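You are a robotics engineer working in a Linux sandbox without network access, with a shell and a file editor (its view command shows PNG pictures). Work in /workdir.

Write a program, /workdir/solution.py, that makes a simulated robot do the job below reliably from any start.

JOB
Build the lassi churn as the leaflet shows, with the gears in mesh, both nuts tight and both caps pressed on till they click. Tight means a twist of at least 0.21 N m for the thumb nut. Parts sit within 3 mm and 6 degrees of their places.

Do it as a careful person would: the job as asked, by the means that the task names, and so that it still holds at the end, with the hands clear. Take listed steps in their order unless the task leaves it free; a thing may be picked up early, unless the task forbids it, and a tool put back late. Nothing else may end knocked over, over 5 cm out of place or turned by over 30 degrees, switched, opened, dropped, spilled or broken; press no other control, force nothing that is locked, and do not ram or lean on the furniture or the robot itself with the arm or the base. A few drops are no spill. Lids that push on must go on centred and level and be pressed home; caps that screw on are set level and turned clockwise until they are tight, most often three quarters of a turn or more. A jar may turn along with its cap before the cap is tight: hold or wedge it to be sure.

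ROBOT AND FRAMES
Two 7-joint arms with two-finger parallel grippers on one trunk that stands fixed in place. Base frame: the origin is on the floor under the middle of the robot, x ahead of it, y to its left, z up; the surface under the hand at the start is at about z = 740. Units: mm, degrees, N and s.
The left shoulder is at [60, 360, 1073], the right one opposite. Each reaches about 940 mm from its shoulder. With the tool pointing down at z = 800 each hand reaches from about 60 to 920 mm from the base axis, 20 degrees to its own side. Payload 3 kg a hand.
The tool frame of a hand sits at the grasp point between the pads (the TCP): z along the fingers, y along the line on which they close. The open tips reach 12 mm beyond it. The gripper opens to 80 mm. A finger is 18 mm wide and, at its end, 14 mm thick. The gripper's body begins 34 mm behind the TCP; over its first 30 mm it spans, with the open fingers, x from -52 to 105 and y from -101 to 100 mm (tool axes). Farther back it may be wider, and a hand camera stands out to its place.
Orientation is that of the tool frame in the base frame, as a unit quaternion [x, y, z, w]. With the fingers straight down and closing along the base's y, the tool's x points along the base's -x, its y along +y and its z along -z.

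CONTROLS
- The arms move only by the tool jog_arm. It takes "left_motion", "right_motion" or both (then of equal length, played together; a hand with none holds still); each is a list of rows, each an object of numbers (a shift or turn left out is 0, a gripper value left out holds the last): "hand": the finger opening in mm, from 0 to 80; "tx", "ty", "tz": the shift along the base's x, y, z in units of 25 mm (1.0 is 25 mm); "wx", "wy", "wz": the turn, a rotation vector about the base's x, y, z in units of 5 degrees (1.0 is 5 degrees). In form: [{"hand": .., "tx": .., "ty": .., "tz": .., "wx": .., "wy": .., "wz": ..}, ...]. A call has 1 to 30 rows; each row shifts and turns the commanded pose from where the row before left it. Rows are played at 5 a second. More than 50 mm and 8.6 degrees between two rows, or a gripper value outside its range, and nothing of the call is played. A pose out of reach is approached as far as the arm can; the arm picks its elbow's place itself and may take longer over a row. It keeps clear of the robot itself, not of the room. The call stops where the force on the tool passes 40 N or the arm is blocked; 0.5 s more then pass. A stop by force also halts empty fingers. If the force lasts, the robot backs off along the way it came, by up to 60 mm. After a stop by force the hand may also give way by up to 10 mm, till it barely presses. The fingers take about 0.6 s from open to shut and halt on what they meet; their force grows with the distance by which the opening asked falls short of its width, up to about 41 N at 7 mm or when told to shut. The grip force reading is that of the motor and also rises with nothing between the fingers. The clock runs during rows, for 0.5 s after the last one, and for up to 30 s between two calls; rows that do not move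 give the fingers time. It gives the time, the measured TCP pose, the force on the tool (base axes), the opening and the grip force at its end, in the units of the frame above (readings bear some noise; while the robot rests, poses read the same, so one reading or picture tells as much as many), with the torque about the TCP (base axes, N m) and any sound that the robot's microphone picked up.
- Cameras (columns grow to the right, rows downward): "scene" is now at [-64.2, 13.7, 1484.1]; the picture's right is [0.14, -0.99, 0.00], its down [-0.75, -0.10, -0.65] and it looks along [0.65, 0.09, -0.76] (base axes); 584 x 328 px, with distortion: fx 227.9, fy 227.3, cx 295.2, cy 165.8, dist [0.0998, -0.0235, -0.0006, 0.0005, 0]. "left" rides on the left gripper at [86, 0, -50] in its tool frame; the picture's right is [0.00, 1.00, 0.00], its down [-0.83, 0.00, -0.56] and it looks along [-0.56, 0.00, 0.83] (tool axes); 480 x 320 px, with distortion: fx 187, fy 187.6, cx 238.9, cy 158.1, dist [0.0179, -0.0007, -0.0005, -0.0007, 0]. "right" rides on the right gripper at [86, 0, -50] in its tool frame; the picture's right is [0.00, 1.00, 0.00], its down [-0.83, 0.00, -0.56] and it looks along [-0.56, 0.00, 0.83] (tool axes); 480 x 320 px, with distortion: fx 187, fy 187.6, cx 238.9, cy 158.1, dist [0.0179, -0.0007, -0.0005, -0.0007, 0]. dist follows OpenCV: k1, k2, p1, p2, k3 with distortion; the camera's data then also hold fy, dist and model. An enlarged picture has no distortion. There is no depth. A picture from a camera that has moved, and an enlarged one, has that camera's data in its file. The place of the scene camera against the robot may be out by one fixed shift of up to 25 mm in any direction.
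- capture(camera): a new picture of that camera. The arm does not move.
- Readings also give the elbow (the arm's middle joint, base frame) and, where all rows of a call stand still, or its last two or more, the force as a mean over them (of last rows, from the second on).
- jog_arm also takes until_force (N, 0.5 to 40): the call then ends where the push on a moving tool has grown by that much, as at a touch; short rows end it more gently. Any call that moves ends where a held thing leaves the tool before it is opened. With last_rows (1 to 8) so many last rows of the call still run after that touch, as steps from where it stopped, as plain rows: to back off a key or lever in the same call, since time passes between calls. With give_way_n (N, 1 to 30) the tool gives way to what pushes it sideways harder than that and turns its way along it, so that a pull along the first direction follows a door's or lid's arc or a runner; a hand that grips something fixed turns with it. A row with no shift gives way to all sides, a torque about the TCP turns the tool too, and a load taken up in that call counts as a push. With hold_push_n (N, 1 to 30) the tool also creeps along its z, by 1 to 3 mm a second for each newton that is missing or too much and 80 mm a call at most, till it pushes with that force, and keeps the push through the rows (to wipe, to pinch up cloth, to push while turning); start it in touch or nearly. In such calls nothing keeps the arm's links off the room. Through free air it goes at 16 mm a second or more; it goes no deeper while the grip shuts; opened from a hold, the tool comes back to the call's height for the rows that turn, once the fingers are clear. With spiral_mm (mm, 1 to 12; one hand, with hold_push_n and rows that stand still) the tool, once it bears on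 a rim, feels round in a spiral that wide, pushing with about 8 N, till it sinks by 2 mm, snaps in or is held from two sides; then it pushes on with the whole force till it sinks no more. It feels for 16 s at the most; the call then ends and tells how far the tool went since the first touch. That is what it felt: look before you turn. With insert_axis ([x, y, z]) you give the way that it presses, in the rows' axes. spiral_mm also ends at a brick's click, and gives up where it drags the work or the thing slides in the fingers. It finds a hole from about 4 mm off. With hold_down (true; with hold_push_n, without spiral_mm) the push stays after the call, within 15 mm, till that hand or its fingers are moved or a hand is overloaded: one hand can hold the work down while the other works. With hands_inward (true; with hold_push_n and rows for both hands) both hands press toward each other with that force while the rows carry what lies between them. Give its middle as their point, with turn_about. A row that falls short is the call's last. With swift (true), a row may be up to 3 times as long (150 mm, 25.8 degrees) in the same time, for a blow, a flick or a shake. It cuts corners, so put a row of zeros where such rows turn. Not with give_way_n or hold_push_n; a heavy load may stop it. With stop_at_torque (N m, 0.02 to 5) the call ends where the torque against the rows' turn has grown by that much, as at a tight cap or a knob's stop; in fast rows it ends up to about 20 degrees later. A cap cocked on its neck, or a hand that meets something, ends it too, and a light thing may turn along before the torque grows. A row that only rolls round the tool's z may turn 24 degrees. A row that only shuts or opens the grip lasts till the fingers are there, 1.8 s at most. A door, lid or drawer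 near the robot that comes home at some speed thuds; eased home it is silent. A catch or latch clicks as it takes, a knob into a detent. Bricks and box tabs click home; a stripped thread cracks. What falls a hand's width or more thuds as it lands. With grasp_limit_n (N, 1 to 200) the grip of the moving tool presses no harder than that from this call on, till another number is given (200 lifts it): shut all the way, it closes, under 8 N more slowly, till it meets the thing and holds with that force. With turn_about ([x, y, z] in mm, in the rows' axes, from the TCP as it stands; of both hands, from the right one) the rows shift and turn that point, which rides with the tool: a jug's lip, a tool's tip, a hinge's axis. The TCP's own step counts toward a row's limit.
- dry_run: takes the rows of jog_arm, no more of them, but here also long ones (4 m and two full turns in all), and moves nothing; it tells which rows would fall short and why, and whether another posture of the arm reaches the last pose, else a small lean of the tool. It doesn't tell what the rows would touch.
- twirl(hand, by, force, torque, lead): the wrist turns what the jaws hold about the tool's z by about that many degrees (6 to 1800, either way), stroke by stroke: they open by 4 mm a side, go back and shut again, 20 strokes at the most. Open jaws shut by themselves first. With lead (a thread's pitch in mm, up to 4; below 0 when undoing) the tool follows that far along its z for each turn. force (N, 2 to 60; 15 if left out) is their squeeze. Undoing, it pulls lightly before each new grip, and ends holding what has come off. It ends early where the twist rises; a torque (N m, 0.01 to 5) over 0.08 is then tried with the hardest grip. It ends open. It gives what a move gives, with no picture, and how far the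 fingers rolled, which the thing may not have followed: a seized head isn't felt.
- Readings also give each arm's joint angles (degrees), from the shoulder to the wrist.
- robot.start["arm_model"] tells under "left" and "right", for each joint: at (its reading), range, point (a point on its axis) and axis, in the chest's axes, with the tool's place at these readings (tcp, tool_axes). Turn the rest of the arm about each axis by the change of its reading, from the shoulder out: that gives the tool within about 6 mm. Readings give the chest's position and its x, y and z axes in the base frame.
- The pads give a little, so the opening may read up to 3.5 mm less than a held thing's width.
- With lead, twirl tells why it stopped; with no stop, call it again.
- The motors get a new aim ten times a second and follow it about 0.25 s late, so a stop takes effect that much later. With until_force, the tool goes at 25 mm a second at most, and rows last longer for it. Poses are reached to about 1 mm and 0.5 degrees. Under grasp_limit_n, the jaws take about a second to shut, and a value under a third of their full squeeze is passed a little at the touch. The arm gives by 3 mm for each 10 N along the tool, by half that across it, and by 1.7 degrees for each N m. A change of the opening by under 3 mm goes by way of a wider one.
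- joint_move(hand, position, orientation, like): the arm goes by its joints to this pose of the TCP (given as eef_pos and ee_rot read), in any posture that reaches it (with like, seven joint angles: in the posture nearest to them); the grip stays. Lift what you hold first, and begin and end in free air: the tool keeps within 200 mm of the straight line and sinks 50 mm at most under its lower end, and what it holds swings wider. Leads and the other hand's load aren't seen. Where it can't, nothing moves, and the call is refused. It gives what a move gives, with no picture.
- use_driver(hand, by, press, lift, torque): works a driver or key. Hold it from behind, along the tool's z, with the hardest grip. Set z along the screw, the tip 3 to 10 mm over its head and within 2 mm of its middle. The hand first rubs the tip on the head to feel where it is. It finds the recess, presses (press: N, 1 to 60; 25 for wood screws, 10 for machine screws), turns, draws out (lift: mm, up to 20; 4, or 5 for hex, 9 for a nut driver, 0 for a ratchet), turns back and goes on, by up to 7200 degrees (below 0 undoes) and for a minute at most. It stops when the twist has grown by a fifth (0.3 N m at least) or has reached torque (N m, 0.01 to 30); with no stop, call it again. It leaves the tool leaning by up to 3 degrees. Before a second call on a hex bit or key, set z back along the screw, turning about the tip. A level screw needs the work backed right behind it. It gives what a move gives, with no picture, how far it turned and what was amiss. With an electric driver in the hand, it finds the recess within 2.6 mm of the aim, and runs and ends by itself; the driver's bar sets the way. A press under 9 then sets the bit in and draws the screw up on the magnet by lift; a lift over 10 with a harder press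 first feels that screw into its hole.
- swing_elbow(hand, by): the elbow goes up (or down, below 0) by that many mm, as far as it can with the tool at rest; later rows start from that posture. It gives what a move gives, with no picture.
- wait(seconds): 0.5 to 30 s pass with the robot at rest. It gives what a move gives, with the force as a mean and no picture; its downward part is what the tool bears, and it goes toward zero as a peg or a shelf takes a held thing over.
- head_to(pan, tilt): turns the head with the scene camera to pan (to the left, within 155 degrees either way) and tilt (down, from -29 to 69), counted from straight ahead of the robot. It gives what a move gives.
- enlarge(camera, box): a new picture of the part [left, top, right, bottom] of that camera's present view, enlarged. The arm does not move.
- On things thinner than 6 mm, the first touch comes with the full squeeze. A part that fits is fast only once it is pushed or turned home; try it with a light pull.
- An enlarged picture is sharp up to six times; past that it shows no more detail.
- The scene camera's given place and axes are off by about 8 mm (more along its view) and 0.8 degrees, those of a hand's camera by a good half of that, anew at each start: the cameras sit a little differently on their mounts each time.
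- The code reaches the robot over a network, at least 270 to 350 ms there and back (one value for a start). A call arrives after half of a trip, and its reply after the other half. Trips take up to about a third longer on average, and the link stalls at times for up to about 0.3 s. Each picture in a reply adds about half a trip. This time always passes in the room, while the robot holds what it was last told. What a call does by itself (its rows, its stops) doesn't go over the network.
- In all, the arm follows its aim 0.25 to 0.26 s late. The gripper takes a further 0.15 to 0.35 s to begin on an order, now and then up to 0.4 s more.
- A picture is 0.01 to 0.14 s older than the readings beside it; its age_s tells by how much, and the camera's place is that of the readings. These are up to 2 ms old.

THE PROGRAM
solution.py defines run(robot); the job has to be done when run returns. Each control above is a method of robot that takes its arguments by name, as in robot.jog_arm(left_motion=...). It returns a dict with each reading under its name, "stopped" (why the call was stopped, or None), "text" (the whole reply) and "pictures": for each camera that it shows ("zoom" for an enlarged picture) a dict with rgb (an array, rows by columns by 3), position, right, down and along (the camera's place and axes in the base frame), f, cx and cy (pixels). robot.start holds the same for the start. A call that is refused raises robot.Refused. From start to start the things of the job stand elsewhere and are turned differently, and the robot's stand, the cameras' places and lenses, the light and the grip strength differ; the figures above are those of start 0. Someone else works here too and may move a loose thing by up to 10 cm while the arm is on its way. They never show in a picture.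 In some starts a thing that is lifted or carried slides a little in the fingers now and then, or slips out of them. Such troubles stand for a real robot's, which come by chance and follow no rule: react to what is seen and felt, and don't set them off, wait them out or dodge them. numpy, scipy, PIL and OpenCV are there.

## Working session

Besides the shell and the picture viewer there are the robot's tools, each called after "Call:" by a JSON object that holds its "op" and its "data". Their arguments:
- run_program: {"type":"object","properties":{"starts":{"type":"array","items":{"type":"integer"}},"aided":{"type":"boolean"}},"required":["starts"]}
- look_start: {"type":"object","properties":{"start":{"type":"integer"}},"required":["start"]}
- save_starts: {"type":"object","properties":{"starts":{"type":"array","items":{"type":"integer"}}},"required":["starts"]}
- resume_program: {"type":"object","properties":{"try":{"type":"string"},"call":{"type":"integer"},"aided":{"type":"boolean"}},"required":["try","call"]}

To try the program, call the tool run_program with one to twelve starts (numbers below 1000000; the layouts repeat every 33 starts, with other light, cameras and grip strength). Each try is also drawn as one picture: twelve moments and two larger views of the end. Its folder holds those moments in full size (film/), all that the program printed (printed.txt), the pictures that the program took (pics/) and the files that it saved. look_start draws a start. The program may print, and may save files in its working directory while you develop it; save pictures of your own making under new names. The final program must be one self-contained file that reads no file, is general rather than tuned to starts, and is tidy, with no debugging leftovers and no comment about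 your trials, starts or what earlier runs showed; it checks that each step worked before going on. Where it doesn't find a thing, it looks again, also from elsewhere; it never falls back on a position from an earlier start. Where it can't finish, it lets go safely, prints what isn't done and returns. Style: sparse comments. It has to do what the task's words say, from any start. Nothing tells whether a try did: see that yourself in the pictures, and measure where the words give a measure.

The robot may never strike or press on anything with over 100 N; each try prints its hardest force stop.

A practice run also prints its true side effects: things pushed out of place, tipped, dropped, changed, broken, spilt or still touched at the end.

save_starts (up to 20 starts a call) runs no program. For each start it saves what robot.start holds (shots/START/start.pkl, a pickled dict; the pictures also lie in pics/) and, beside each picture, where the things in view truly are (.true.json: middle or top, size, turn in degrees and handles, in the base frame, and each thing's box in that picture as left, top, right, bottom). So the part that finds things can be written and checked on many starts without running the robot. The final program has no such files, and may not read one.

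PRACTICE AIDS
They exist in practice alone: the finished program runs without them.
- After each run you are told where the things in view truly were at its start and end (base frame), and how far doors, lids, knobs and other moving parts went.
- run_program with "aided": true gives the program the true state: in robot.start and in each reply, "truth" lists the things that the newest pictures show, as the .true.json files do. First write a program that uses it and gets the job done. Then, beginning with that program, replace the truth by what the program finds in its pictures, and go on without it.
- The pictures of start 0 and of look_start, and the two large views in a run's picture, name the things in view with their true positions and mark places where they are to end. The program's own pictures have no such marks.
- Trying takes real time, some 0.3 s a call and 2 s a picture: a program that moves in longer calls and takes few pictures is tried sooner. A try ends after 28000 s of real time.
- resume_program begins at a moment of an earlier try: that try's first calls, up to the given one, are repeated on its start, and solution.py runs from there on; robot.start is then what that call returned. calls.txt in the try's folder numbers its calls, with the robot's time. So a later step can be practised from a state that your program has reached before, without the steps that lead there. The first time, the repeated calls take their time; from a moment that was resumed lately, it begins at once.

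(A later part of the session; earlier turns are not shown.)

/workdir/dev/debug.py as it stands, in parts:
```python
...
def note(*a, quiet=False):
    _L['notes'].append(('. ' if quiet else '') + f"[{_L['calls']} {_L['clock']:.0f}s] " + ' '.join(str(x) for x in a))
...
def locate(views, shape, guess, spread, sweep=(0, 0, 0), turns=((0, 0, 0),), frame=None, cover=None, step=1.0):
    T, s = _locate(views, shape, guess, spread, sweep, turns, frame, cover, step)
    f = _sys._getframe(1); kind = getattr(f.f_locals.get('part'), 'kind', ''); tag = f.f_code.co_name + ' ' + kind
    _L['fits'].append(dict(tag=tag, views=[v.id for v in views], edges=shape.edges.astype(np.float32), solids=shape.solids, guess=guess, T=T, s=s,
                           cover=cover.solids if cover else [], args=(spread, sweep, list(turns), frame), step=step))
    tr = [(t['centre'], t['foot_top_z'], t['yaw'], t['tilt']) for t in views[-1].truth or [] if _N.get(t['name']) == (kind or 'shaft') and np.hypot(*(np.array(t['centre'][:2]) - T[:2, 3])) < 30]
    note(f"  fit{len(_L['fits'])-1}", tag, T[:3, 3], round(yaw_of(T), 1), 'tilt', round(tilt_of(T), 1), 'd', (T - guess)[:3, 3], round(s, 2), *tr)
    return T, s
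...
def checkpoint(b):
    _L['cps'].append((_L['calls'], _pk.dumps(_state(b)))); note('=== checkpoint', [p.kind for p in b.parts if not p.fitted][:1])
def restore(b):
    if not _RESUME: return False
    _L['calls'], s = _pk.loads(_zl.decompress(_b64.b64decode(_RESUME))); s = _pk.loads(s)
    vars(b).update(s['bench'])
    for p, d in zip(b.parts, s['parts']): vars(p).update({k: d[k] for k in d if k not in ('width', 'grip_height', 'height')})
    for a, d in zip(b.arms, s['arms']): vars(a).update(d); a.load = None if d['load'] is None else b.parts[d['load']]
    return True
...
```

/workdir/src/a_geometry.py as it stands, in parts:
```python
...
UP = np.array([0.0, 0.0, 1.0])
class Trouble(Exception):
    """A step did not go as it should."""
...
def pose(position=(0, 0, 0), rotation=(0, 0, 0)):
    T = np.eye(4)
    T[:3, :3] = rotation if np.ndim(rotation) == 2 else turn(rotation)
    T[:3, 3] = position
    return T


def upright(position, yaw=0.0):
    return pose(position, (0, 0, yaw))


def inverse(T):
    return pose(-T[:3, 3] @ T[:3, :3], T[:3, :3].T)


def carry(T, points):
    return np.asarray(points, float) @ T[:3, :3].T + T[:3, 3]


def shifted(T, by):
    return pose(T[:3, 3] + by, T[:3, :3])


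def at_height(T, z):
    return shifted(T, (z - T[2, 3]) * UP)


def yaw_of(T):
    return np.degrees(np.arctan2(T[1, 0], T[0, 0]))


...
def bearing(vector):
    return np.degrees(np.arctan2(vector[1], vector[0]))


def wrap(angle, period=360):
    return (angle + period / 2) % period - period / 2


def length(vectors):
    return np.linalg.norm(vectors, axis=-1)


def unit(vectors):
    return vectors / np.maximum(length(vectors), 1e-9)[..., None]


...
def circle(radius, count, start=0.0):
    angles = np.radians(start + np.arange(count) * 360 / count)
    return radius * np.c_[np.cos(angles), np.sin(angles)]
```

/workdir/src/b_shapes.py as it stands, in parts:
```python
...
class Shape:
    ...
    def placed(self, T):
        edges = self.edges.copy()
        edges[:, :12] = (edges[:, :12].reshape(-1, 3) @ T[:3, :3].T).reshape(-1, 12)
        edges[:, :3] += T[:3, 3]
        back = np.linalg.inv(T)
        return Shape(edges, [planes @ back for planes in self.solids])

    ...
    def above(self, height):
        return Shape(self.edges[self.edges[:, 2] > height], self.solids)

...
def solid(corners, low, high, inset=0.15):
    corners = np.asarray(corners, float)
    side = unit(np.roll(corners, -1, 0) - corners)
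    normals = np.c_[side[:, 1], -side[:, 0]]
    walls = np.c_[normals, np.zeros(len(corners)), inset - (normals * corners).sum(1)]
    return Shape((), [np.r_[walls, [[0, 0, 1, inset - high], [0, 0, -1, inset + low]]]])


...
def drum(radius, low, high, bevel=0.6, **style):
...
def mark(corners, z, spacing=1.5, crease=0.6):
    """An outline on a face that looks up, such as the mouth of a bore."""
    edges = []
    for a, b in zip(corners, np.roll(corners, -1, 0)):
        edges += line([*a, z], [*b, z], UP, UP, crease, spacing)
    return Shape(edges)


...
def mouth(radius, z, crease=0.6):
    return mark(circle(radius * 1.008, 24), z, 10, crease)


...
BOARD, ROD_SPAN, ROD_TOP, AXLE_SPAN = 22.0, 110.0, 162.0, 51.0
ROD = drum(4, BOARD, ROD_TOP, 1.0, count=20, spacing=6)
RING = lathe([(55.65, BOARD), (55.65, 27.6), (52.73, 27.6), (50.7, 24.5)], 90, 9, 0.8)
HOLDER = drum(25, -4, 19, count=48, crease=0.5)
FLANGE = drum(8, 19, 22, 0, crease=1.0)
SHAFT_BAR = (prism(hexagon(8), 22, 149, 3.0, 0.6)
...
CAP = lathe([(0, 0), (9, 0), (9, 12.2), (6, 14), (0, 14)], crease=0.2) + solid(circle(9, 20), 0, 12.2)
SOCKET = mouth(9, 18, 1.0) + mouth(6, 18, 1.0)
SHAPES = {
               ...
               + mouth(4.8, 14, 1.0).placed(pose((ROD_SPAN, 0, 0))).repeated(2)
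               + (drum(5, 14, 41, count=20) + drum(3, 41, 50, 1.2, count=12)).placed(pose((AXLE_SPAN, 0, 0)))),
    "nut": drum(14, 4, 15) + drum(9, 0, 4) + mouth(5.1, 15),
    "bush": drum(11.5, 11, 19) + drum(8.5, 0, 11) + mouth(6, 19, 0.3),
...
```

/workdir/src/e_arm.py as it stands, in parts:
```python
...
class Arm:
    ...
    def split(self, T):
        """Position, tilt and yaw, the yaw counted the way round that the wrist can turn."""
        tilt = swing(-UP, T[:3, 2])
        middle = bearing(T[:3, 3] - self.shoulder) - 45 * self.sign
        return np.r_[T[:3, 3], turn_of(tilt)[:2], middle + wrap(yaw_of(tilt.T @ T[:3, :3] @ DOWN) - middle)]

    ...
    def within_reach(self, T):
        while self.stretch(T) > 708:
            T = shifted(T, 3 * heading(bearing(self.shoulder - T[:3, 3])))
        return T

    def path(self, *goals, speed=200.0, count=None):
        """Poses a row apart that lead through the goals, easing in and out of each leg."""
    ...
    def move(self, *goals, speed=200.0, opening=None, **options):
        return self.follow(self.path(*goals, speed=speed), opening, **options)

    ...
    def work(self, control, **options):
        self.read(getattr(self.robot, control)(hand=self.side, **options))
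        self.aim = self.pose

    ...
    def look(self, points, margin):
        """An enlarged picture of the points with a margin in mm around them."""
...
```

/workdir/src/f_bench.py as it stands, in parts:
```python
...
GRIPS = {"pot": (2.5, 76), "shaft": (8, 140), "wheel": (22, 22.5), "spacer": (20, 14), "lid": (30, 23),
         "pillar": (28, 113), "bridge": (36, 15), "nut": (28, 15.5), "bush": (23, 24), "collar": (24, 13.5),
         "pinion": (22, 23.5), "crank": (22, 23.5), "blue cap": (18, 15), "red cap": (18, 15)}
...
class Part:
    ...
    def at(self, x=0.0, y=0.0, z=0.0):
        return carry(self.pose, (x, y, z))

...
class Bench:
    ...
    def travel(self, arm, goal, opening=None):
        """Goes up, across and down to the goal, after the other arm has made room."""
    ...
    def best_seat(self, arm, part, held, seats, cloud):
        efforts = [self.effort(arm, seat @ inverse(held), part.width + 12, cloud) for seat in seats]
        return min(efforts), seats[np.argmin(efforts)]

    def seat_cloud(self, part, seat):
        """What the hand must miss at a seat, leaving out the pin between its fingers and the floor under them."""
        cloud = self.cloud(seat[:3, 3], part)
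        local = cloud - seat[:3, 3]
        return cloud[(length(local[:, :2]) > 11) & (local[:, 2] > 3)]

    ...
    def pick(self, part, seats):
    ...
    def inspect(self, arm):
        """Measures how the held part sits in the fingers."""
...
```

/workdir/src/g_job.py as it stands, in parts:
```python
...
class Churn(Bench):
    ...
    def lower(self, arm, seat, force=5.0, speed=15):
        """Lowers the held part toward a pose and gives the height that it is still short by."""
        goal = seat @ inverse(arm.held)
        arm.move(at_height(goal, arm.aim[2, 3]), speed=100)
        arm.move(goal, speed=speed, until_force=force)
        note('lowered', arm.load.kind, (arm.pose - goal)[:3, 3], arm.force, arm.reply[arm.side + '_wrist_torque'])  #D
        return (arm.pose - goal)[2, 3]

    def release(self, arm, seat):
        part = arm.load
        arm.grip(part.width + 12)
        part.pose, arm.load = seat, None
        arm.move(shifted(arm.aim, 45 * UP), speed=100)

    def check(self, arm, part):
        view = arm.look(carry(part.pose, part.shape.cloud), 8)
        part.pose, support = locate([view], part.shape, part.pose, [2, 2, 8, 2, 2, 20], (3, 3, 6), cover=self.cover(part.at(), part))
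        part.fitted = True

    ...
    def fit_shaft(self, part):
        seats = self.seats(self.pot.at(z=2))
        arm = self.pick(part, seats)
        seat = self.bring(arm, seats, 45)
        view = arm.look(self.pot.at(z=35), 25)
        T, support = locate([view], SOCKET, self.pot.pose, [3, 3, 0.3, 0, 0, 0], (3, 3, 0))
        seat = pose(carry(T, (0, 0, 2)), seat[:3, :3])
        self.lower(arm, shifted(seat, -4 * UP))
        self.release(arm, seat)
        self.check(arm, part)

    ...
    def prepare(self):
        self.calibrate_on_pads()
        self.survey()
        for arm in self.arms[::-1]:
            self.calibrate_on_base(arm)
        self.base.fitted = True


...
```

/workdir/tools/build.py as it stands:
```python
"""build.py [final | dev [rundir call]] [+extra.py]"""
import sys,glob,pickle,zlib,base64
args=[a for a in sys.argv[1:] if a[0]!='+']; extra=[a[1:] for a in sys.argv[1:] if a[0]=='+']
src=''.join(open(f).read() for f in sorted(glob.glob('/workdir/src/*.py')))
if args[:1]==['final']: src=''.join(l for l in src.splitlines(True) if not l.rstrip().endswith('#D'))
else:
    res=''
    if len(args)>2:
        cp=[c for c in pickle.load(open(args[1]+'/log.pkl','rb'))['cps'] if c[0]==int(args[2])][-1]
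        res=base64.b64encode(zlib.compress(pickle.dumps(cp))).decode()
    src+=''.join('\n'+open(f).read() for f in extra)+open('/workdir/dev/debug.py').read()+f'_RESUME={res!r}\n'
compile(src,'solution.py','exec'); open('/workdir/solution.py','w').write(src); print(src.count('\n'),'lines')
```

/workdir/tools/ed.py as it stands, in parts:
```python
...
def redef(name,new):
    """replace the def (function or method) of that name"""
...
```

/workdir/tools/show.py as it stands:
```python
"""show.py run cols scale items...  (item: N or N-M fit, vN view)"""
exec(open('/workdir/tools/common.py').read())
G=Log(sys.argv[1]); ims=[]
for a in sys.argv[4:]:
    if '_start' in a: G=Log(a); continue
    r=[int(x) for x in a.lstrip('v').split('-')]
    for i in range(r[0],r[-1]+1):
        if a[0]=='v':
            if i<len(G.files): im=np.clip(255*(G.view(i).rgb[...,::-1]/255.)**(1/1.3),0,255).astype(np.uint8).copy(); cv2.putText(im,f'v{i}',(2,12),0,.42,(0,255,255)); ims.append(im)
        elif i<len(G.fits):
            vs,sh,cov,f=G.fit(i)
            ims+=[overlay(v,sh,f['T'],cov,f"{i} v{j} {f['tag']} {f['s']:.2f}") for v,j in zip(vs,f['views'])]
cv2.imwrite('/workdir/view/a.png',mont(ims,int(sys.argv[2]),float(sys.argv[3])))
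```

View /workdir/view/a.png

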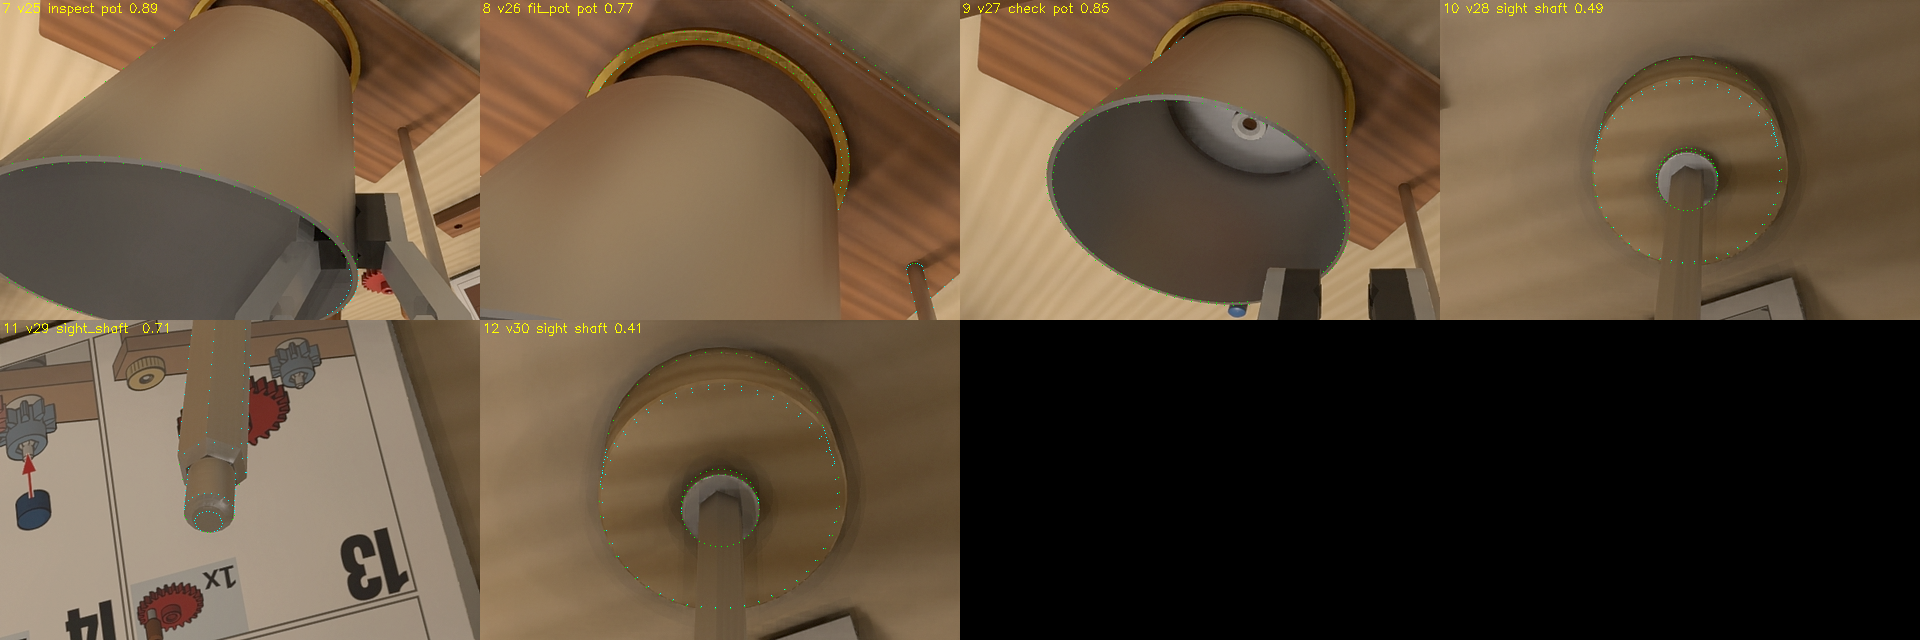

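```bash
cd /workdir && python3 - <<'EOF'
import sys; sys.path.insert(0,'tools'); from ed import *
rep('HOLDER = drum(25, -4, 19, count=48, crease=0.5)','HOLDER = drum(25, -4, 17.5, 0, count=48, spacing=4, crease=0.2)')
rep('FLANGE = drum(8, 19, 22, 0, crease=1.0)','FLANGE = mark(circle(7.8, 48), 22, 10, 1.0) + solid(circle(4.8, 12), 22, 149)')
EOF
python3 tools/build.py dev runs/011_start0 53
```

```text
1107 lines
```

Call:
{"op": "resume_program", "data": {"try": "011_start0", "call": 53, "aided": true}}

```text
start 0: the program ran to its end; ended at 297 s after 104 calls; force stops 0; side effects: none; picture: runs/012_start0/film.png
truly, at the start (base frame, mm): churn base middle [436.0, 22.0, 821.0], turned 7.0 degrees; churn pot middle [754.0, 401.0, 784.0], turned -63.0 degrees; churn shaft middle [785.0, 266.0, 824.0], turned -101.0 degrees; paddle wheel middle [371.0, 447.0, 749.0], turned 69.0 degrees; paddle wheel middle [550.0, 173.0, 749.0], turned -84.0 degrees; paddle spacer middle [552.0, 414.0, 746.0], turned 113.0 degrees; pot lid middle [371.0, 267.0, 751.0], turned 172.0 degrees; pillar middle [791.0, -24.0, 796.0], turned 110.0 degrees; pillar middle [733.0, -286.0, 796.0], turned -31.0 degrees; bridge middle [719.0, 81.0, 765.0], turned 84.0 degrees; shaft bush middle [630.0, -214.0, 749.0], turned 44.0 degrees; axle collar middle [497.0, -156.0, 744.0], turned -178.0 degrees; small gear middle [552.0, -359.0, 750.0], turned 180.0 degrees; crank gear middle [760.0, -191.0, 767.0], turned 74.0 degrees; thumb nut middle [426.0, -172.0, 747.0], turned 89.0 degrees; thumb nut middle [470.0, 187.0, 747.0], turned -128.0 degrees
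truly, at the end (base frame, mm): churn base middle [436.0, 22.0, 821.0], turned 7.0 degrees; churn pot middle [436.0, 21.0, 806.0], turned -43.0 degrees; churn shaft middle [436.0, 21.0, 845.0], turned 180.0 degrees; paddle wheel middle [436.0, 21.0, 797.0], turned 0.0 degrees; paddle wheel middle [436.0, 22.0, 827.0], turned -120.0 degrees; paddle spacer middle [437.0, 22.0, 812.0], turned 72.0 degrees; pot lid middle [436.0, 21.0, 855.0], turned -179.0 degrees; pillar middle [791.0, -24.0, 796.0], turned 110.0 degrees; pillar middle [733.0, -286.0, 796.0], turned -31.0 degrees; bridge middle [719.0, 81.0, 765.0], turned 84.0 degrees; shaft bush middle [630.0, -214.0, 749.0], turned 44.0 degrees; axle collar middle [497.0, -156.0, 744.0], turned -178.0 degrees; small gear middle [552.0, -359.0, 750.0], turned 180.0 degrees; crank gear middle [760.0, -191.0, 767.0], turned 74.0 degrees; thumb nut middle [426.0, -172.0, 747.0], turned 89.0 degrees; thumb nut middle [470.0, 187.0, 747.0], turned -128.0 degrees
```

```bash
cd /workdir && tools/n 012_start0 58 | grep -v "sight [wsl]\|grasp "; python3 tools/show.py 012_start0 5 .8 4-7 10-12 v11-12 13 18 v19-20 19 24 25 28-30 v35-36 31
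```

```text
[59 112s] fit3 sight_shaft [785.2 268.4 744.2] 18.7 tilt 1.6 d [-1.6 1.1 0.1] 0.7 ([785, 266, 824], [744, 904], -101, 2)
[61 117s] gripped shaft 8.1 [ 0.1 0. -0.3]
[62 117s] fit4 inspect shaft [787.1 267.8 744.2] 9.0 tilt 1.9 d [-0.1 0.1 0.5] 0.73 ([785, 266, 824], [744, 904], -102, 2)
[62 117s] held shaft [ 0.2 -0.1 -0.5] [-0. -0. -0.1] 0.73 8.1
[65 124s] fit5 inspect shaft [435.5 20.2 809.8] -59.8 tilt 0.2 d [-0.1 -0.1 0.2] 0.73 ([435, 21, 889], [810, 968], -180, 0)
[65 124s] held shaft [ 0.2 -0. -0.2] [ 0. -0.1 0. ] 0.73 7.9
[66 124s] fit6 fit_shaft shaft [436.9 19.9 762.1] 19.5 tilt 0.3 d [ 0. -1.8 -0. ] 0.85 ([435, 21, 889], [810, 969], -180, 0)
[68 131s] lowered shaft [-0. 0.5 6.3] [0.1 0.3 0.4] [0.08, 0, 0.03]
[71 134s] fit7 check shaft [437.1 21.1 765.8] -59.1 tilt 0.3 d [0.1 1.2 1.7] 0.64 ([436, 21, 845], [766, 925], 180, 0)
[71 134s] === checkpoint ['wheel']
[77 148s] gripped wheel 20.6 [-0.4 0.5 0.1]
[78 148s] fit10 inspect wheel [373.1 445.7 739.5] 9.5 tilt 0.9 d [ 0.6 -0.2 -0.5] 0.7 ([371, 447, 749], [740, 758], 69, 0)
[78 148s] held wheel [-0.3 -0. 0.5] [-0.3 -0.9 -0.1] 0.7 20.6
[81 156s] fit11 inspect wheel [426.5 -43.7 946.8] -58.8 tilt 0.2 d [0. 0. 0.1] 0.71 ([426, -42, 956], [947, 966], 1, 1)
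[81 156s] held wheel [ 0.1 -0. -0.1] [-0.1 -0. -0.1] 0.71 20.6
[82 156s] fit12 sight_shaft [436.6 22.4 765.8] -60.8 tilt 0.8 d [-0.4 1.4 0. ] 0.81 ([436, 21, 845], [766, 925], 180, 0)
[86 164s] lowered wheel [-0.7 0.8 -0.3] [-0.5 0.2 0.6] [0.01, 0.03, 0.02]
[88 169s] lowered wheel [-0.5 0.2 4.3] [ 1. -0.2 -0.1] [0.01, -0.02, 0.02]
[92 173s] fit13 check wheel [436.8 20.4 787. ] -60.3 tilt 0.4 d [-0.2 -1.3 0.9] 0.83 ([436, 21, 797], [788, 806], 0, 0)
[92 173s] === checkpoint ['spacer']
[98 187s] gripped spacer 18.7 [ 0.7 -1. -0.3]
[99 187s] fit16 inspect spacer [553.2 414.4 740.2] -0.1 tilt 0.2 d [ 0. -0.1 1. ] 0.91 ([553, 415, 746], [740, 752], 113, 0)
[99 187s] held spacer [-0.1 -0. -1. ] [-0. 0.2 -0. ] 0.91 18.7
[102 194s] fit17 inspect spacer [435.7 -42.7 945.7] -40.6 tilt 0.1 d [-0. -0. -0.] 0.92 ([435, -42, 951], [945, 957], 73, 0)
[102 194s] held spacer [-0. -0. 0.] [ 0. -0. -0.] 0.92 18.7
[103 194s] fit18 sight_shaft [436.8 22.5 765.8] -60.0 tilt 0.9 d [-0.3 1.5 0.1] 0.83 ([436, 21, 845], [766, 925], 180, 0)
[107 203s] lowered spacer [-0.4 0.1 -0.4] [-0.2 0.3 -0.7] [0.02, 0.03, 0.02]
[109 207s] lowered spacer [0.4 0.3 5.7] [ 0.2 -0.4 1.2] [0.02, 0.01, 0.04]
[113 211s] fit19 check spacer [437.4 20.8 805.6] -40.5 tilt 0.3 d [ 0.4 -1. 1.5] 0.76 ([437, 22, 812], [806, 818], 72, 0)
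[113 211s] === checkpoint ['wheel']
[119 224s] gripped wheel 20.8 [0. 0.4 0.3]
[120 224s] fit22 inspect wheel [551.8 171.7 739.7] 35.7 tilt 0.9 d [-0.1 -0.1 0.7] 0.73 ([551, 173, 749], [740, 758], -84, 0)
[120 224s] held wheel [ 0.4 -0.2 -0.7] [-0.3 -1. 0. ] 0.73 20.8
[123 230s] fit23 inspect wheel [425.3 -42.2 946.5] 0.2 tilt 0.3 d [0. 0. 0.] 0.71 ([425, -41, 956], [946, 965], -120, 1)
[123 230s] held wheel [ 0. -0.1 -0. ] [-0.1 0. -0.1] 0.71 20.8
[124 230s] fit24 sight_shaft [437. 22.6 765.8] -59.9 tilt 0.8 d [-0.1 1.5 0. ] 0.8 ([436, 21, 845], [766, 925], 180, 0)
[128 239s] lowered wheel [-1.4 0.4 -0.7] [0.6 0.1 0.3] [0.03, 0.01, -0.02]
[130 244s] lowered wheel [-0.5 0.7 5.6] [0.3 0.5 0.2] [0.01, 0.02, 0.02]
[134 248s] fit25 check wheel [437. 20.7 817.1] -0.4 tilt 0.1 d [-0.1 -1.1 1. ] 0.83 ([436, 21, 797], [788, 806], 0, 0) ([436, 22, 827], [818, 836], -120, 0)
[134 248s] === checkpoint ['lid']
[136 259s] unwind right [-70.5 -54.7 112.5 84.1 51.5 75.5 -42.2]
[137 265s] unwound [ 61.3 31.8 2.6 87.2 -1.4 61. -15.9] [-0.2 0. -0.1]
[142 273s] gripped lid 29.4 [ 0.9 0.2 -0.5]
[143 273s] fit28 inspect lid [371. 266.9 740. ] 0.1 tilt 0.2 d [-0.1 0.2 0.5] 0.87 ([372, 267, 751], [740, 762], 172, 0)
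[143 273s] held lid [-0.1 0.2 -0.5] [ 0. -0. -0.2] 0.87 29.4
[146 279s] fit29 inspect lid [436.6 84.5 947. ] 9.9 tilt 0.3 d [ 0.1 -0.1 0.2] 0.88 ([437, 85, 958], [947, 969], -178, 0)
[146 279s] held lid [-0. -0.1 -0.2] [0. 0.2 0.1] 0.88 29.4
[147 279s] fit30 sight_shaft [434.8 17.8 765.8] -59.3 tilt 1.1 d [-2.3 -3.3 0. ] 0.79 ([436, 21, 845], [766, 925], 180, 0)
[151 288s] lowered lid [ 0.5 0.1 -0.7] [-0.8 -0.9 -0.5] [0.01, -0.04, -0.02]
[153 293s] lowered lid [0.9 0.9 5.2] [-0.1 0.2 0.3] [-0.02, 0.02, -0.02]
[157 296s] fit31 check lid [435.5 21.1 843.3] 11.7 tilt 0.1 d [-1.6 -0.9 0.2] 0.88 ([436, 21, 855], [844, 866], -179, 0)
[157 296s] === checkpoint ['pillar']
```

View /workdir/view/a.png

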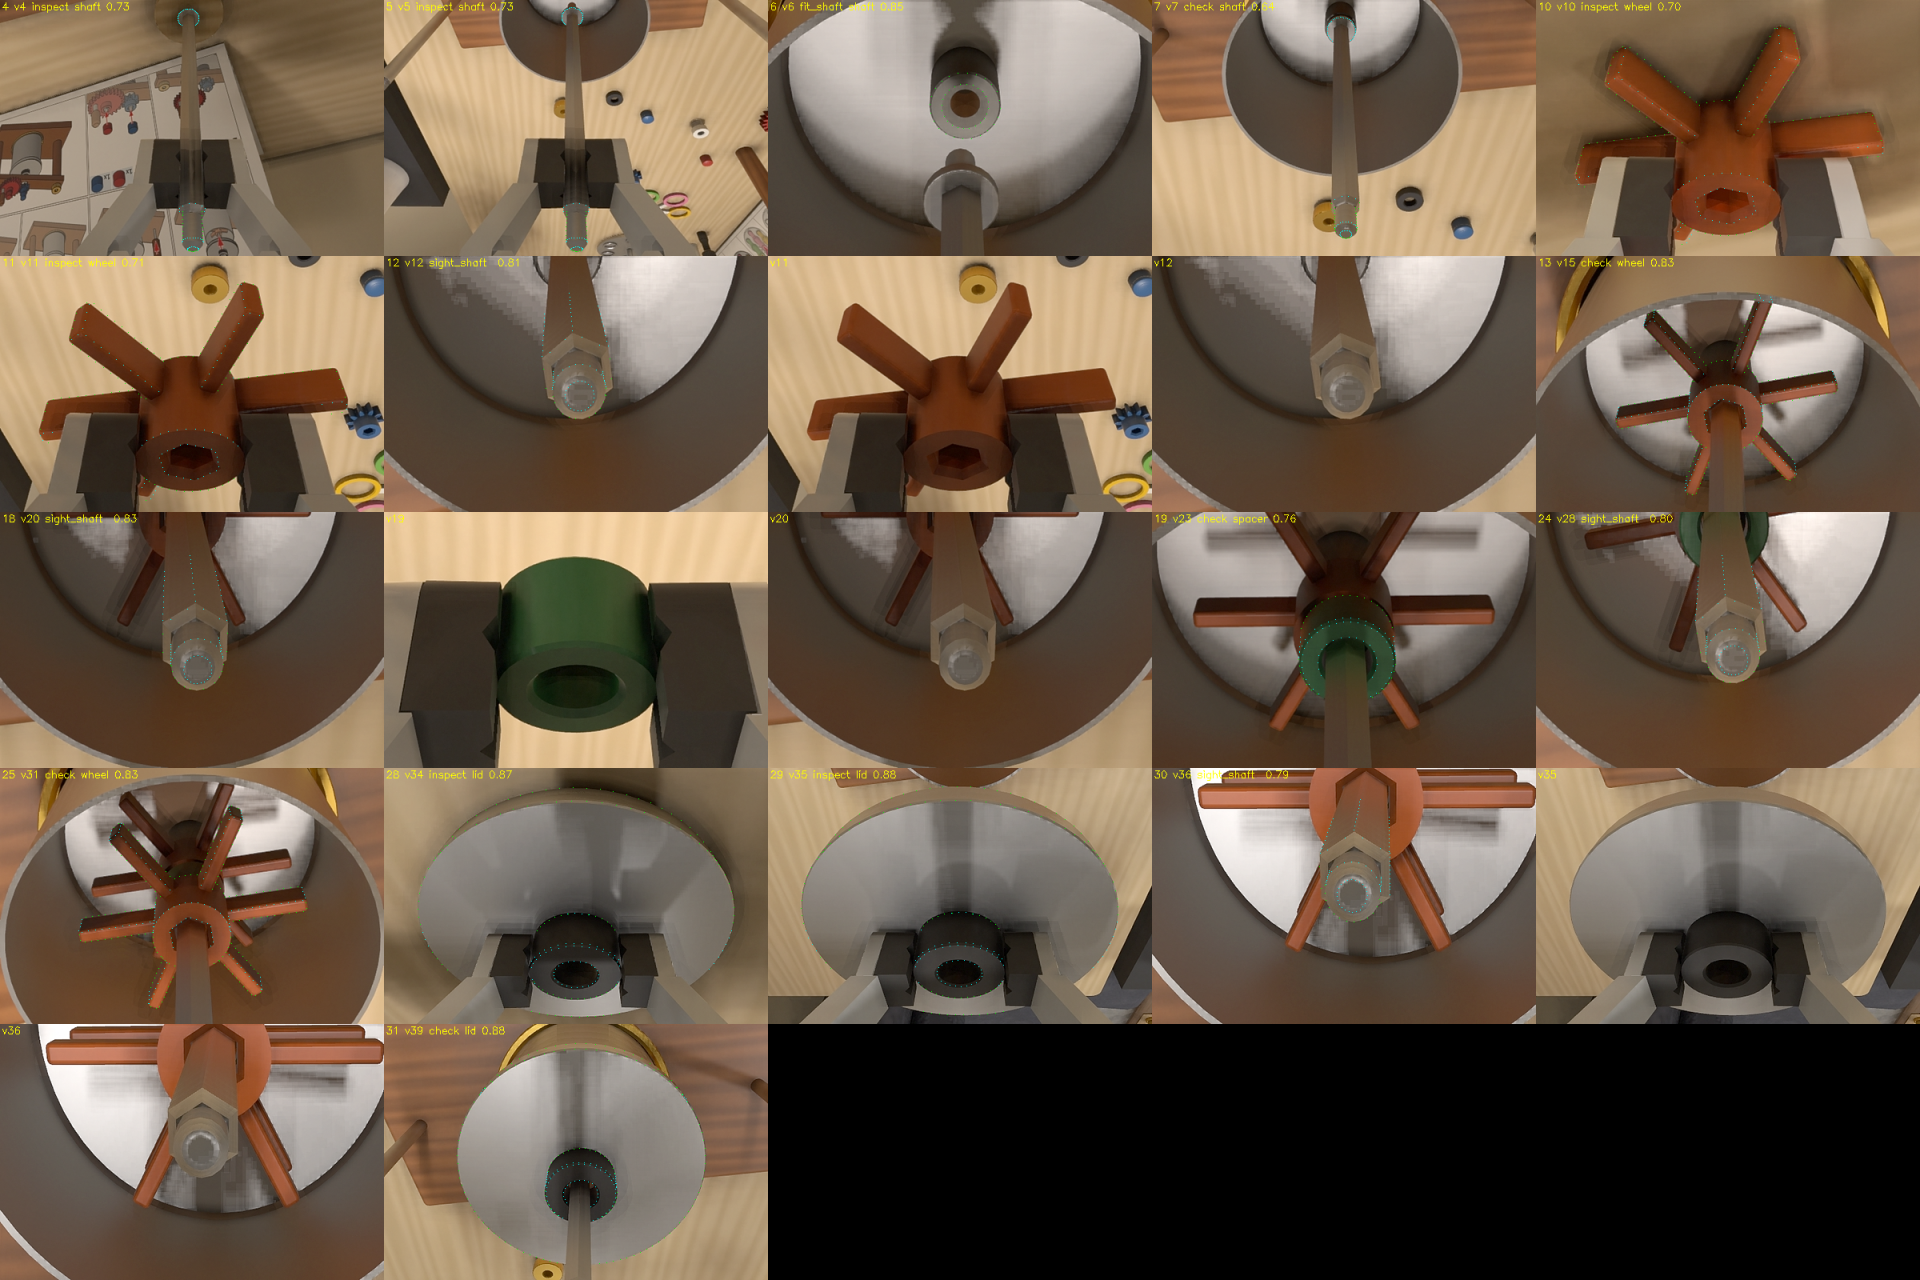

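```bash
cd /workdir && python3 - <<'EOF'
import pickle
L=pickle.load(open('runs/012_start0/log.pkl','rb'))
for c,n,kw,r in L['replies']:
    if c in(90,91): print(r['text'][:900]); print()
import sys; sys.path.insert(0,'tools'); from ed import *
rep('SOCKET = mouth(9, 18, 1.0) + mouth(6, 18, 1.0)','SOCKET = mouth(9, 23, 1.0) + mouth(6, 23, 1.0)\nAXLE = (drum(5, 14, 41, count=20) + drum(3, 41, 50, 1.2, count=24)).placed(pose((AXLE_SPAN, 0, 0)))')
rep('''
               + (drum(5, 14, 41, count=20) + drum(3, 41, 50, 1.2, count=12)).placed(pose((AXLE_SPAN, 0, 0)))),''',' + AXLE),')
rep('"pillar": (28, 113)','"pillar": (28, 109)')
rep('self.pot.at(z=2)','self.pot.at(z=4)'); rep('carry(T, (0, 0, 2))','carry(T, (0, 0, 4))')
redef('build','''
    def aside(self, arm, seats, lift, back, side=0.0):
        part = arm.load
        _, seat = self.best_seat(arm, part, arm.held, seats, self.seat_cloud(part, seats[0]))
        tool = shifted(seat, lift * UP) @ inverse(arm.held)
        self.travel(arm, arm.within_reach(shifted(tool, side * tool[:3, 1] - back * unit(tool[:3, 0] * [1, 1, 0]))))
        self.inspect(arm)
        return seat

    def sight_rod(self, arm, x):
        top = self.base.at(x, z=ROD_TOP)
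        view = arm.look([top, top - 12 * UP], 12)
        T, support = locate([view], ROD.above(140), self.base.pose @ pose((x, 0, 0)), [8, 8, 0, 0, 0, 0], (6, 6, 0),
                            cover=self.cover(top, self.base), step=0.5)
        return carry(T, ROD_TOP * UP)

    def fit_pillar(self, part, x):
        seats = self.seats(self.base.at(x, z=BOARD))
        arm = self.pick(part, seats)
        seat = self.aside(arm, seats, 160, 35)
        top = self.sight_rod(arm, x)
        over = pose(top, seat[:3, :3])
        arm.move(shifted(over, 6 * UP) @ inverse(arm.held), speed=100)
        if self.lower(arm, shifted(over, -12 * UP), 4, 10) > 3:
            raise Trouble("stuck")
        self.lower(arm, at_height(over, seat[2, 3] + 8), 6, 25)
        self.lower(arm, at_height(over, seat[2, 3] - 3), 4, 10)
        self.release(arm, seat)
        self.check(arm, part)

    def fit_bridge(self, part):
        seats = self.seats(self.base.at(z=134), yaw_of(self.base.pose), 180)
        arm = self.pick(part, seats)
        seat = self.aside(arm, seats, 140, 0, 75)
        a, b = (self.sight_rod(arm, x) for x in (-ROD_SPAN, ROD_SPAN))
        note('rods', a, b, length(a - b))  #D
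        over = upright((a + b) / 2, yaw_of(seat) + wrap(bearing(b - a) - yaw_of(seat), 180))
        arm.move(shifted(over, 45 * UP) @ inverse(arm.held), shifted(over, 28 * UP) @ inverse(arm.held), speed=100)
        self.inspect(arm)
        self.lower(arm, shifted(over, 4 * UP), 4, 15)
        arm.look(a, 15), arm.look(b, 15)
        if self.lower(arm, at_height(over, seat[2, 3] - 3), 5, 10) > 6:
            raise Trouble("stuck")
        self.release(arm, at_height(over, seat[2, 3]))
        self.check(arm, part)

    def fit_nut(self, part, x):
        seats = self.seats(self.base.at(x, z=148))
        arm = self.pick(part, seats)
        seat = self.aside(arm, seats, 50, 45)
        top = self.sight_rod(arm, x)
        over = pose(top, seat[:3, :3])
        arm.move(shifted(over, 30 * UP) @ inverse(arm.held), shifted(over, 6 * UP) @ inverse(arm.held), speed=100)
        self.lower(arm, at_height(over, seat[2, 3] - 2), 4, 6)
        checkpoint(self)  #D
        for k in range(6):
            arm.work("twirl", by=360, lead=1.25, torque=0.3)
            note(arm.reply["text"][:300].split("left_eef")[0], arm.split(arm.pose), arm.force, arm.opening)  #D
            part.pose = at_height(over, arm.pose[2, 3] - 15.5)
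            self.check(arm, part)
            if arm.reply["stopped"]:
                break
        raise Trouble("enough")

    def build(self):
        if not restore(self):  #D
            self.prepare()
        checkpoint(self)  #D
        steps = [(self.fit_pot,), (self.fit_shaft,)] + [(self.fit_on_shaft, height) for height in (26, 44, 56, 82)]
        steps += [(self.fit_pillar, ROD_SPAN), (self.fit_pillar, -ROD_SPAN), (self.fit_bridge,), (self.fit_nut, ROD_SPAN), (self.fit_nut, -ROD_SPAN)]
        for part, (step, *values) in zip(self.parts[1:], steps):
            if not part.fitted:
                step(part, *values)
                checkpoint(self)  #D
''')
EOF
python3 tools/build.py dev runs/012_start0 157; tail -2 runs/012_start0/calls.txt
```

```text
clock: 171.5
left_eef_pos: [436.3, 22.4, 890.5]
left_ee_rot: [0.771, 0.637, 0.004, -0.006]
left_ft_force: [-0.6, -0.4, -0.6]
left_mean force: [0.21, -0.11, 0.4]
left_wrist_torque: [0.01, -0.02, -0.03]
left_opening: 34.5
left_gripper_force: 0.2
left_joint angles: [40.8, 9.9, 1.1, 135.9, -1.5, 34.7, -57.7]
left_elbow: [159.4, 272.1, 1370.8]
right_eef_pos: [330.5, -558.8, 1083.2]
right_ee_rot: [0.172, 0.985, 0.001, 0.001]
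right_ft_force: [0.3, -0.5, 0.3]
right_mean force: [-0.28, -0.15, 0.12]
right_wrist_torque: [0.03, -0.03, 0.02]
right_opening: 79.7
right_gripper_force: 0.1
right_joint angles: [-69.6, -45.2, 29.1, 152.3, 21.7, 70.4, -36.0]
right_elbow: [38.9, -185.8, 1344.8]
left joints allow a turn about the tool's z of: [160.0, -180.0]
chest position: [0.1, 0.1, 1073.0]
chest axes: [[1.0, 0.0, 0.0], [0.0, 1.0, 0.0], [0.0, 0.0, 1.0]]
head pan, tilt: [7.8, 49.3]

clock: 173.1
left_eef_pos: [436.5, 22.7, 936.0]
left_ee_rot: [0.771, 0.637, 0.005, -0.005]
left_ft_force: [0.0, 0.3, -0.4]
left_wrist_torque: [-0.01, -0.02, -0.02]
left_opening: 34.5
left_gripper_force: 0.1
left_joint angles: [40.5, 4.5, 1.5, 134.9, -1.1, 41.2, -58.0]
left_elbow: [137.5, 286.2, 1380.6]
right_eef_pos: [330.5, -558.8, 1083.3]
right_ee_rot: [0.172, 0.985, 0.001, 0.001]
right_ft_force: [0.5, -0.6, 0.1]
right_wrist_torque: [0.0, -0.01, 0.02]
right_opening: 79.7
right_gripper_force: 0.1
right_joint angles: [-69.6, -45.2, 29.1, 152.3, 21.7, 70.4, -36.0]
right_elbow: [38.9, -185.8, 1344.8]
left joints allow a turn about the tool's z of: [150.0, -170.0]
chest position: [-0.0, 0.1, 1073.0]
chest axes: [[1.0, 0.0, 0.0001], [0.0, 1.0, 0.0], [-0.0001, 0.0, 1.0]]
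head pan, tilt: [7.8, 49.3]

1167 lines
156 296.4 s jog_arm
157 296.8 s enlarge
```

Call:
{"op": "resume_program", "data": {"try": "012_start0", "call": 157, "aided": true}}

```text
start 0: the program ran to its end; ended at 653 s after 93 calls; force stops 0; side effects: none; picture: runs/013_start0/film.png
truly, at the start (base frame, mm): churn base middle [436.0, 22.0, 821.0], turned 7.0 degrees; churn pot middle [754.0, 401.0, 784.0], turned -63.0 degrees; churn shaft middle [785.0, 266.0, 824.0], turned -101.0 degrees; paddle wheel middle [371.0, 447.0, 749.0], turned 69.0 degrees; paddle wheel middle [550.0, 173.0, 749.0], turned -84.0 degrees; paddle spacer middle [552.0, 414.0, 746.0], turned 113.0 degrees; pot lid middle [371.0, 267.0, 751.0], turned 172.0 degrees; pillar middle [791.0, -24.0, 796.0], turned 110.0 degrees; pillar middle [733.0, -286.0, 796.0], turned -31.0 degrees; bridge middle [719.0, 81.0, 765.0], turned 84.0 degrees; shaft bush middle [630.0, -214.0, 749.0], turned 44.0 degrees; axle collar middle [497.0, -156.0, 744.0], turned -178.0 degrees; small gear middle [552.0, -359.0, 750.0], turned 180.0 degrees; crank gear middle [760.0, -191.0, 767.0], turned 74.0 degrees; thumb nut middle [426.0, -172.0, 747.0], turned 89.0 degrees; thumb nut middle [470.0, 187.0, 747.0], turned -128.0 degrees
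truly, at the end (base frame, mm): churn base middle [436.0, 21.0, 821.0], turned 6.0 degrees; churn pot middle [437.0, 21.0, 806.0], turned -43.0 degrees; churn shaft middle [437.0, 20.0, 845.0], turned 179.0 degrees; paddle wheel middle [437.0, 21.0, 827.0], turned -121.0 degrees; pot lid middle [437.0, 20.0, 855.0], turned -179.0 degrees; pillar middle [327.0, 10.0, 818.0], turned 131.0 degrees; pillar middle [546.0, 33.0, 818.0], turned -10.0 degrees; bridge middle [436.0, 21.0, 899.0], turned 6.0 degrees; shaft bush middle [630.0, -214.0, 749.0], turned 44.0 degrees; axle collar middle [497.0, -156.0, 744.0], turned -178.0 degrees; small gear middle [552.0, -359.0, 750.0], turned 180.0 degrees; crank gear middle [760.0, -191.0, 767.0], turned 74.0 degrees; thumb nut middle [545.0, 33.0, 896.0], turned 77.0 degrees; thumb nut middle [470.0, 187.0, 747.0], turned -128.0 degrees; shaft cap middle [549.0, -192.0, 747.0], turned -20.0 degrees; shaft block middle [787.0, 268.0, 751.0], turned -101.0 degrees

  File "solution.py", line 1092, in fit_nut
    raise Trouble("enough")
<run_path>.Trouble: enough
```

```bash
cd /workdir && tools/n 013_start0 158 | grep -v "sight [pnb]\|fit.* inspect"; python3 tools/show.py 013_start0 5 .8 2-5 12-21 24-27 32
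```

```text
[159 302s] grasp pillar right [ 732.3 -286.9 849. 0. 0. 50. ] 0.1
[163 311s] gripped pillar 26.6 [-0.2 0.1 -1.2]
[164 311s] held pillar [-0.3 0. -0.5] [-0.3 0.4 0.2] 0.83 26.6
[167 317s] held pillar [-0.3 -0.1 0.1] [0. 0.1 0.4] 0.87 26.6
[168 317s] fit4 sight_rod [544.1 33.5 739.9] 6.5 tilt 0.0 d [-1.5 -0.7 0. ] 0.79
[171 324s] lowered pillar [ 0.2 0.9 -0.8] [ 0.3 0. -0.1] [-0.02, 0.02, 0.02]
[173 331s] lowered pillar [ 0.6 1.2 -0.2] [2.6 1.7 0.4] [0, -0.04, -0.02]
[175 334s] lowered pillar [0.5 1.2 3.1] [-0.4 0.7 -0.5] [0, 0.04, 0]
[178 337s] fit5 check pillar [544.9 34. 761.6] 18.4 tilt 0.4 d [-0.7 -0.2 -0.3] 0.79 ([545, 35, 818], [762, 874], -10, 0)
[178 337s] === checkpoint ['pillar']
[178 337s] grasp pillar right [789. -24.5 849.8 4.6 -3.9 50. ] 14.7
[180 343s] grasp pillar right [790.8 -25.3 849.8 4.6 -3.9 50. ] 14.9
[184 354s] gripped pillar 27.0 [ 0.9 0.3 -0.1]
[185 354s] held pillar [-0.3 -0.1 -0. ] [-0.2 0.2 0.8] 0.78 27.0
[188 361s] held pillar [-0.3 -0. 0.1] [0. 0.1 0.4] 0.9 27.0
[189 361s] fit10 sight_rod [325.6 8.1 739.9] 6.5 tilt 0.0 d [-1.4 -1. 0. ] 0.8
[192 368s] lowered pillar [1.2 0.5 0.3] [-0.4 0.6 -0.2] [0.01, -0.02, -0.02]
[194 374s] lowered pillar [1. 0.8 0.6] [-0.6 2.9 0.2] [-0.03, 0.01, 0.02]
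[196 378s] lowered pillar [1. 0.9 3.1] [ 0.5 -0.5 -0.4] [0, -0.02, 0]
[199 381s] fit11 check pillar [325.8 8.5 762.1] 18.7 tilt 0.3 d [-1.2 -0.6 0.2] 0.89 ([326, 9, 818], [762, 874], 131, 0)
[199 381s] === checkpoint ['bridge']
[199 381s] grasp bridge left [712.4 36.9 755. 0. 0. -98. ] 3.0
[202 392s] grasp bridge left [713.9 37.2 755. 0. 0. -96.3] 2.1
[206 401s] gripped bridge 35.5 [-2.1 -0.4 1.6]
[207 401s] held bridge [-0.2 -0.1 -0.3] [ 0.1 0.2 -0.1] 0.86 35.5
[210 408s] held bridge [-0. -0.1 -0. ] [0. 0.1 0.1] 0.88 35.5
[211 408s] fit16 sight_rod [327. 8.6 739.9] 6.5 tilt 0.0 d [ 0.1 -0.5 0. ] 0.78
[212 408s] fit17 sight_rod [545.6 34.2 739.9] 6.5 tilt 0.0 d [0. 0. 0.] 0.0
[212 408s] rods [327. 8.6 901.9] [545.6 34.2 901.9] 219.99707538148616
[214 412s] held bridge [ 0. -0. -0.] [ 0. -0. 0.] 0.88 35.5
[216 416s] lowered bridge [-0.2 0.1 -0.7] [-0.3 -0.5 -1.2] [-0.02, 0.03, 0]
[220 423s] lowered bridge [-0.5 -0.1 3.1] [-0.4 0.1 0.9] [-0.03, 0.2, 0.06]
[223 427s] fit19 check bridge [435.9 21.3 873.7] 6.6 tilt 0.2 d [-0.4 -0.1 -0.2] 0.84 ([435, 21, 899], [874, 924], 7, 0)
[223 427s] === checkpoint ['nut']
[223 427s] grasp nut right [ 423. -171.5 755.5 0. 0. 60. ] 0.8
[226 439s] grasp nut right [ 425.2 -173.1 755.5 0. 0. 60. ] 0.6
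[230 448s] gripped nut 27.0 [-0.1 0.1 0.2]
[231 448s] held nut [ 0.2 -0. -0.6] [-0.1 0. 0. ] 0.93 27.0
[234 455s] held nut [-0.2 0. 0.1] [-0.1 -0. 0. ] 0.89 27.0
[235 455s] fit24 sight_rod [544.1 33.7 739.9] 6.5 tilt 0.0 d [-1.4 -0.4 0. ] 0.85
[238 462s] lowered nut [ 1. 0.4 10.2] [ 0.3 0.6 -2.1] [-0.01, -0.01, 0]
[238 462s] === checkpoint ['nut']
[239 492s] reply twirl {'fingers rolled': 360, 'strokes': 4}
[239 492s] clock: 492.1
 [545.1 33.7 910.6 -0.3 -0.5 39.6] [-0.8 -0.2 0.3] 42.6
[240 492s] fit25 check nut [544.7 33.3 895. ] -18.3 tilt 0.2 d [ 0.6 -0.4 -0.1] 0.91 ([545, 34, 902], [894, 909], 68, 0)
[241 524s] reply twirl {'fingers rolled': 360, 'strokes': 4}
[241 524s] clock: 523.8
 [545.3 34.1 909.4 -0.6 -0.1 39.3] [-0.2 0.2 -0.4] 42.6
[242 524s] fit26 check nut [544.6 33.1 893.8] -29.7 tilt 0.3 d [ 0.5 -0.6 -0.1] 0.93 ([545, 34, 901], [893, 908], 69, 0)
[243 555s] reply twirl {'fingers rolled': 360, 'strokes': 4}
[243 555s] clock: 555.4
 [545.9 34.6 908. -0.8 -0.2 39. ] [ 0.2 0.4 -0.5] 42.6
[244 555s] fit27 check nut [544.7 33.1 892.5] -14.9 tilt 0.4 d [ 0.6 -0.6 0. ] 0.93 ([545, 34, 899], [892, 907], 69, 0)
[245 588s] reply twirl {'fingers rolled': 360, 'strokes': 4}
[245 588s] clock: 587.5
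 [545.4 34. 906.2 -0.5 -0.3 38.2] [0. 0. 0.2] 42.6
[246 588s] fit28 check nut [544.8 33. 891.3] -17.4 tilt 0.3 d [ 0.7 -0.7 0.6] 0.92 ([545, 34, 898], [891, 906], 69, 0)
[247 619s] reply twirl {'fingers rolled': 360, 'strokes': 4}
[247 619s] clock: 619.4
 [545.8 33.9 905.3 -0.9 -0.6 38.2] [-0.9 0.2 0.5] 43.7
[248 619s] fit29 check nut [544.6 32.9 889.9] -23.2 tilt 0.3 d [ 0.5 -0.8 0.1] 0.91 ([545, 34, 897], [889, 904], 72, 0)
[249 652s] reply twirl {'fingers rolled': 360, 'strokes': 4}
[249 652s] clock: 652.2
 [545.2 33. 904.8 -1. -0.5 37.2] [ 0.4 0. -0.1] 43.1
[250 652s] fit30 check nut [544.9 32.4 888.7] -27.8 tilt 0.4 d [ 0.8 -1.3 -0.6] 0.89 ([545, 33, 896], [888, 903], 77, 0)
[250 652s] Traceback (most recent call last):
<run_path>.Trouble: enough
```

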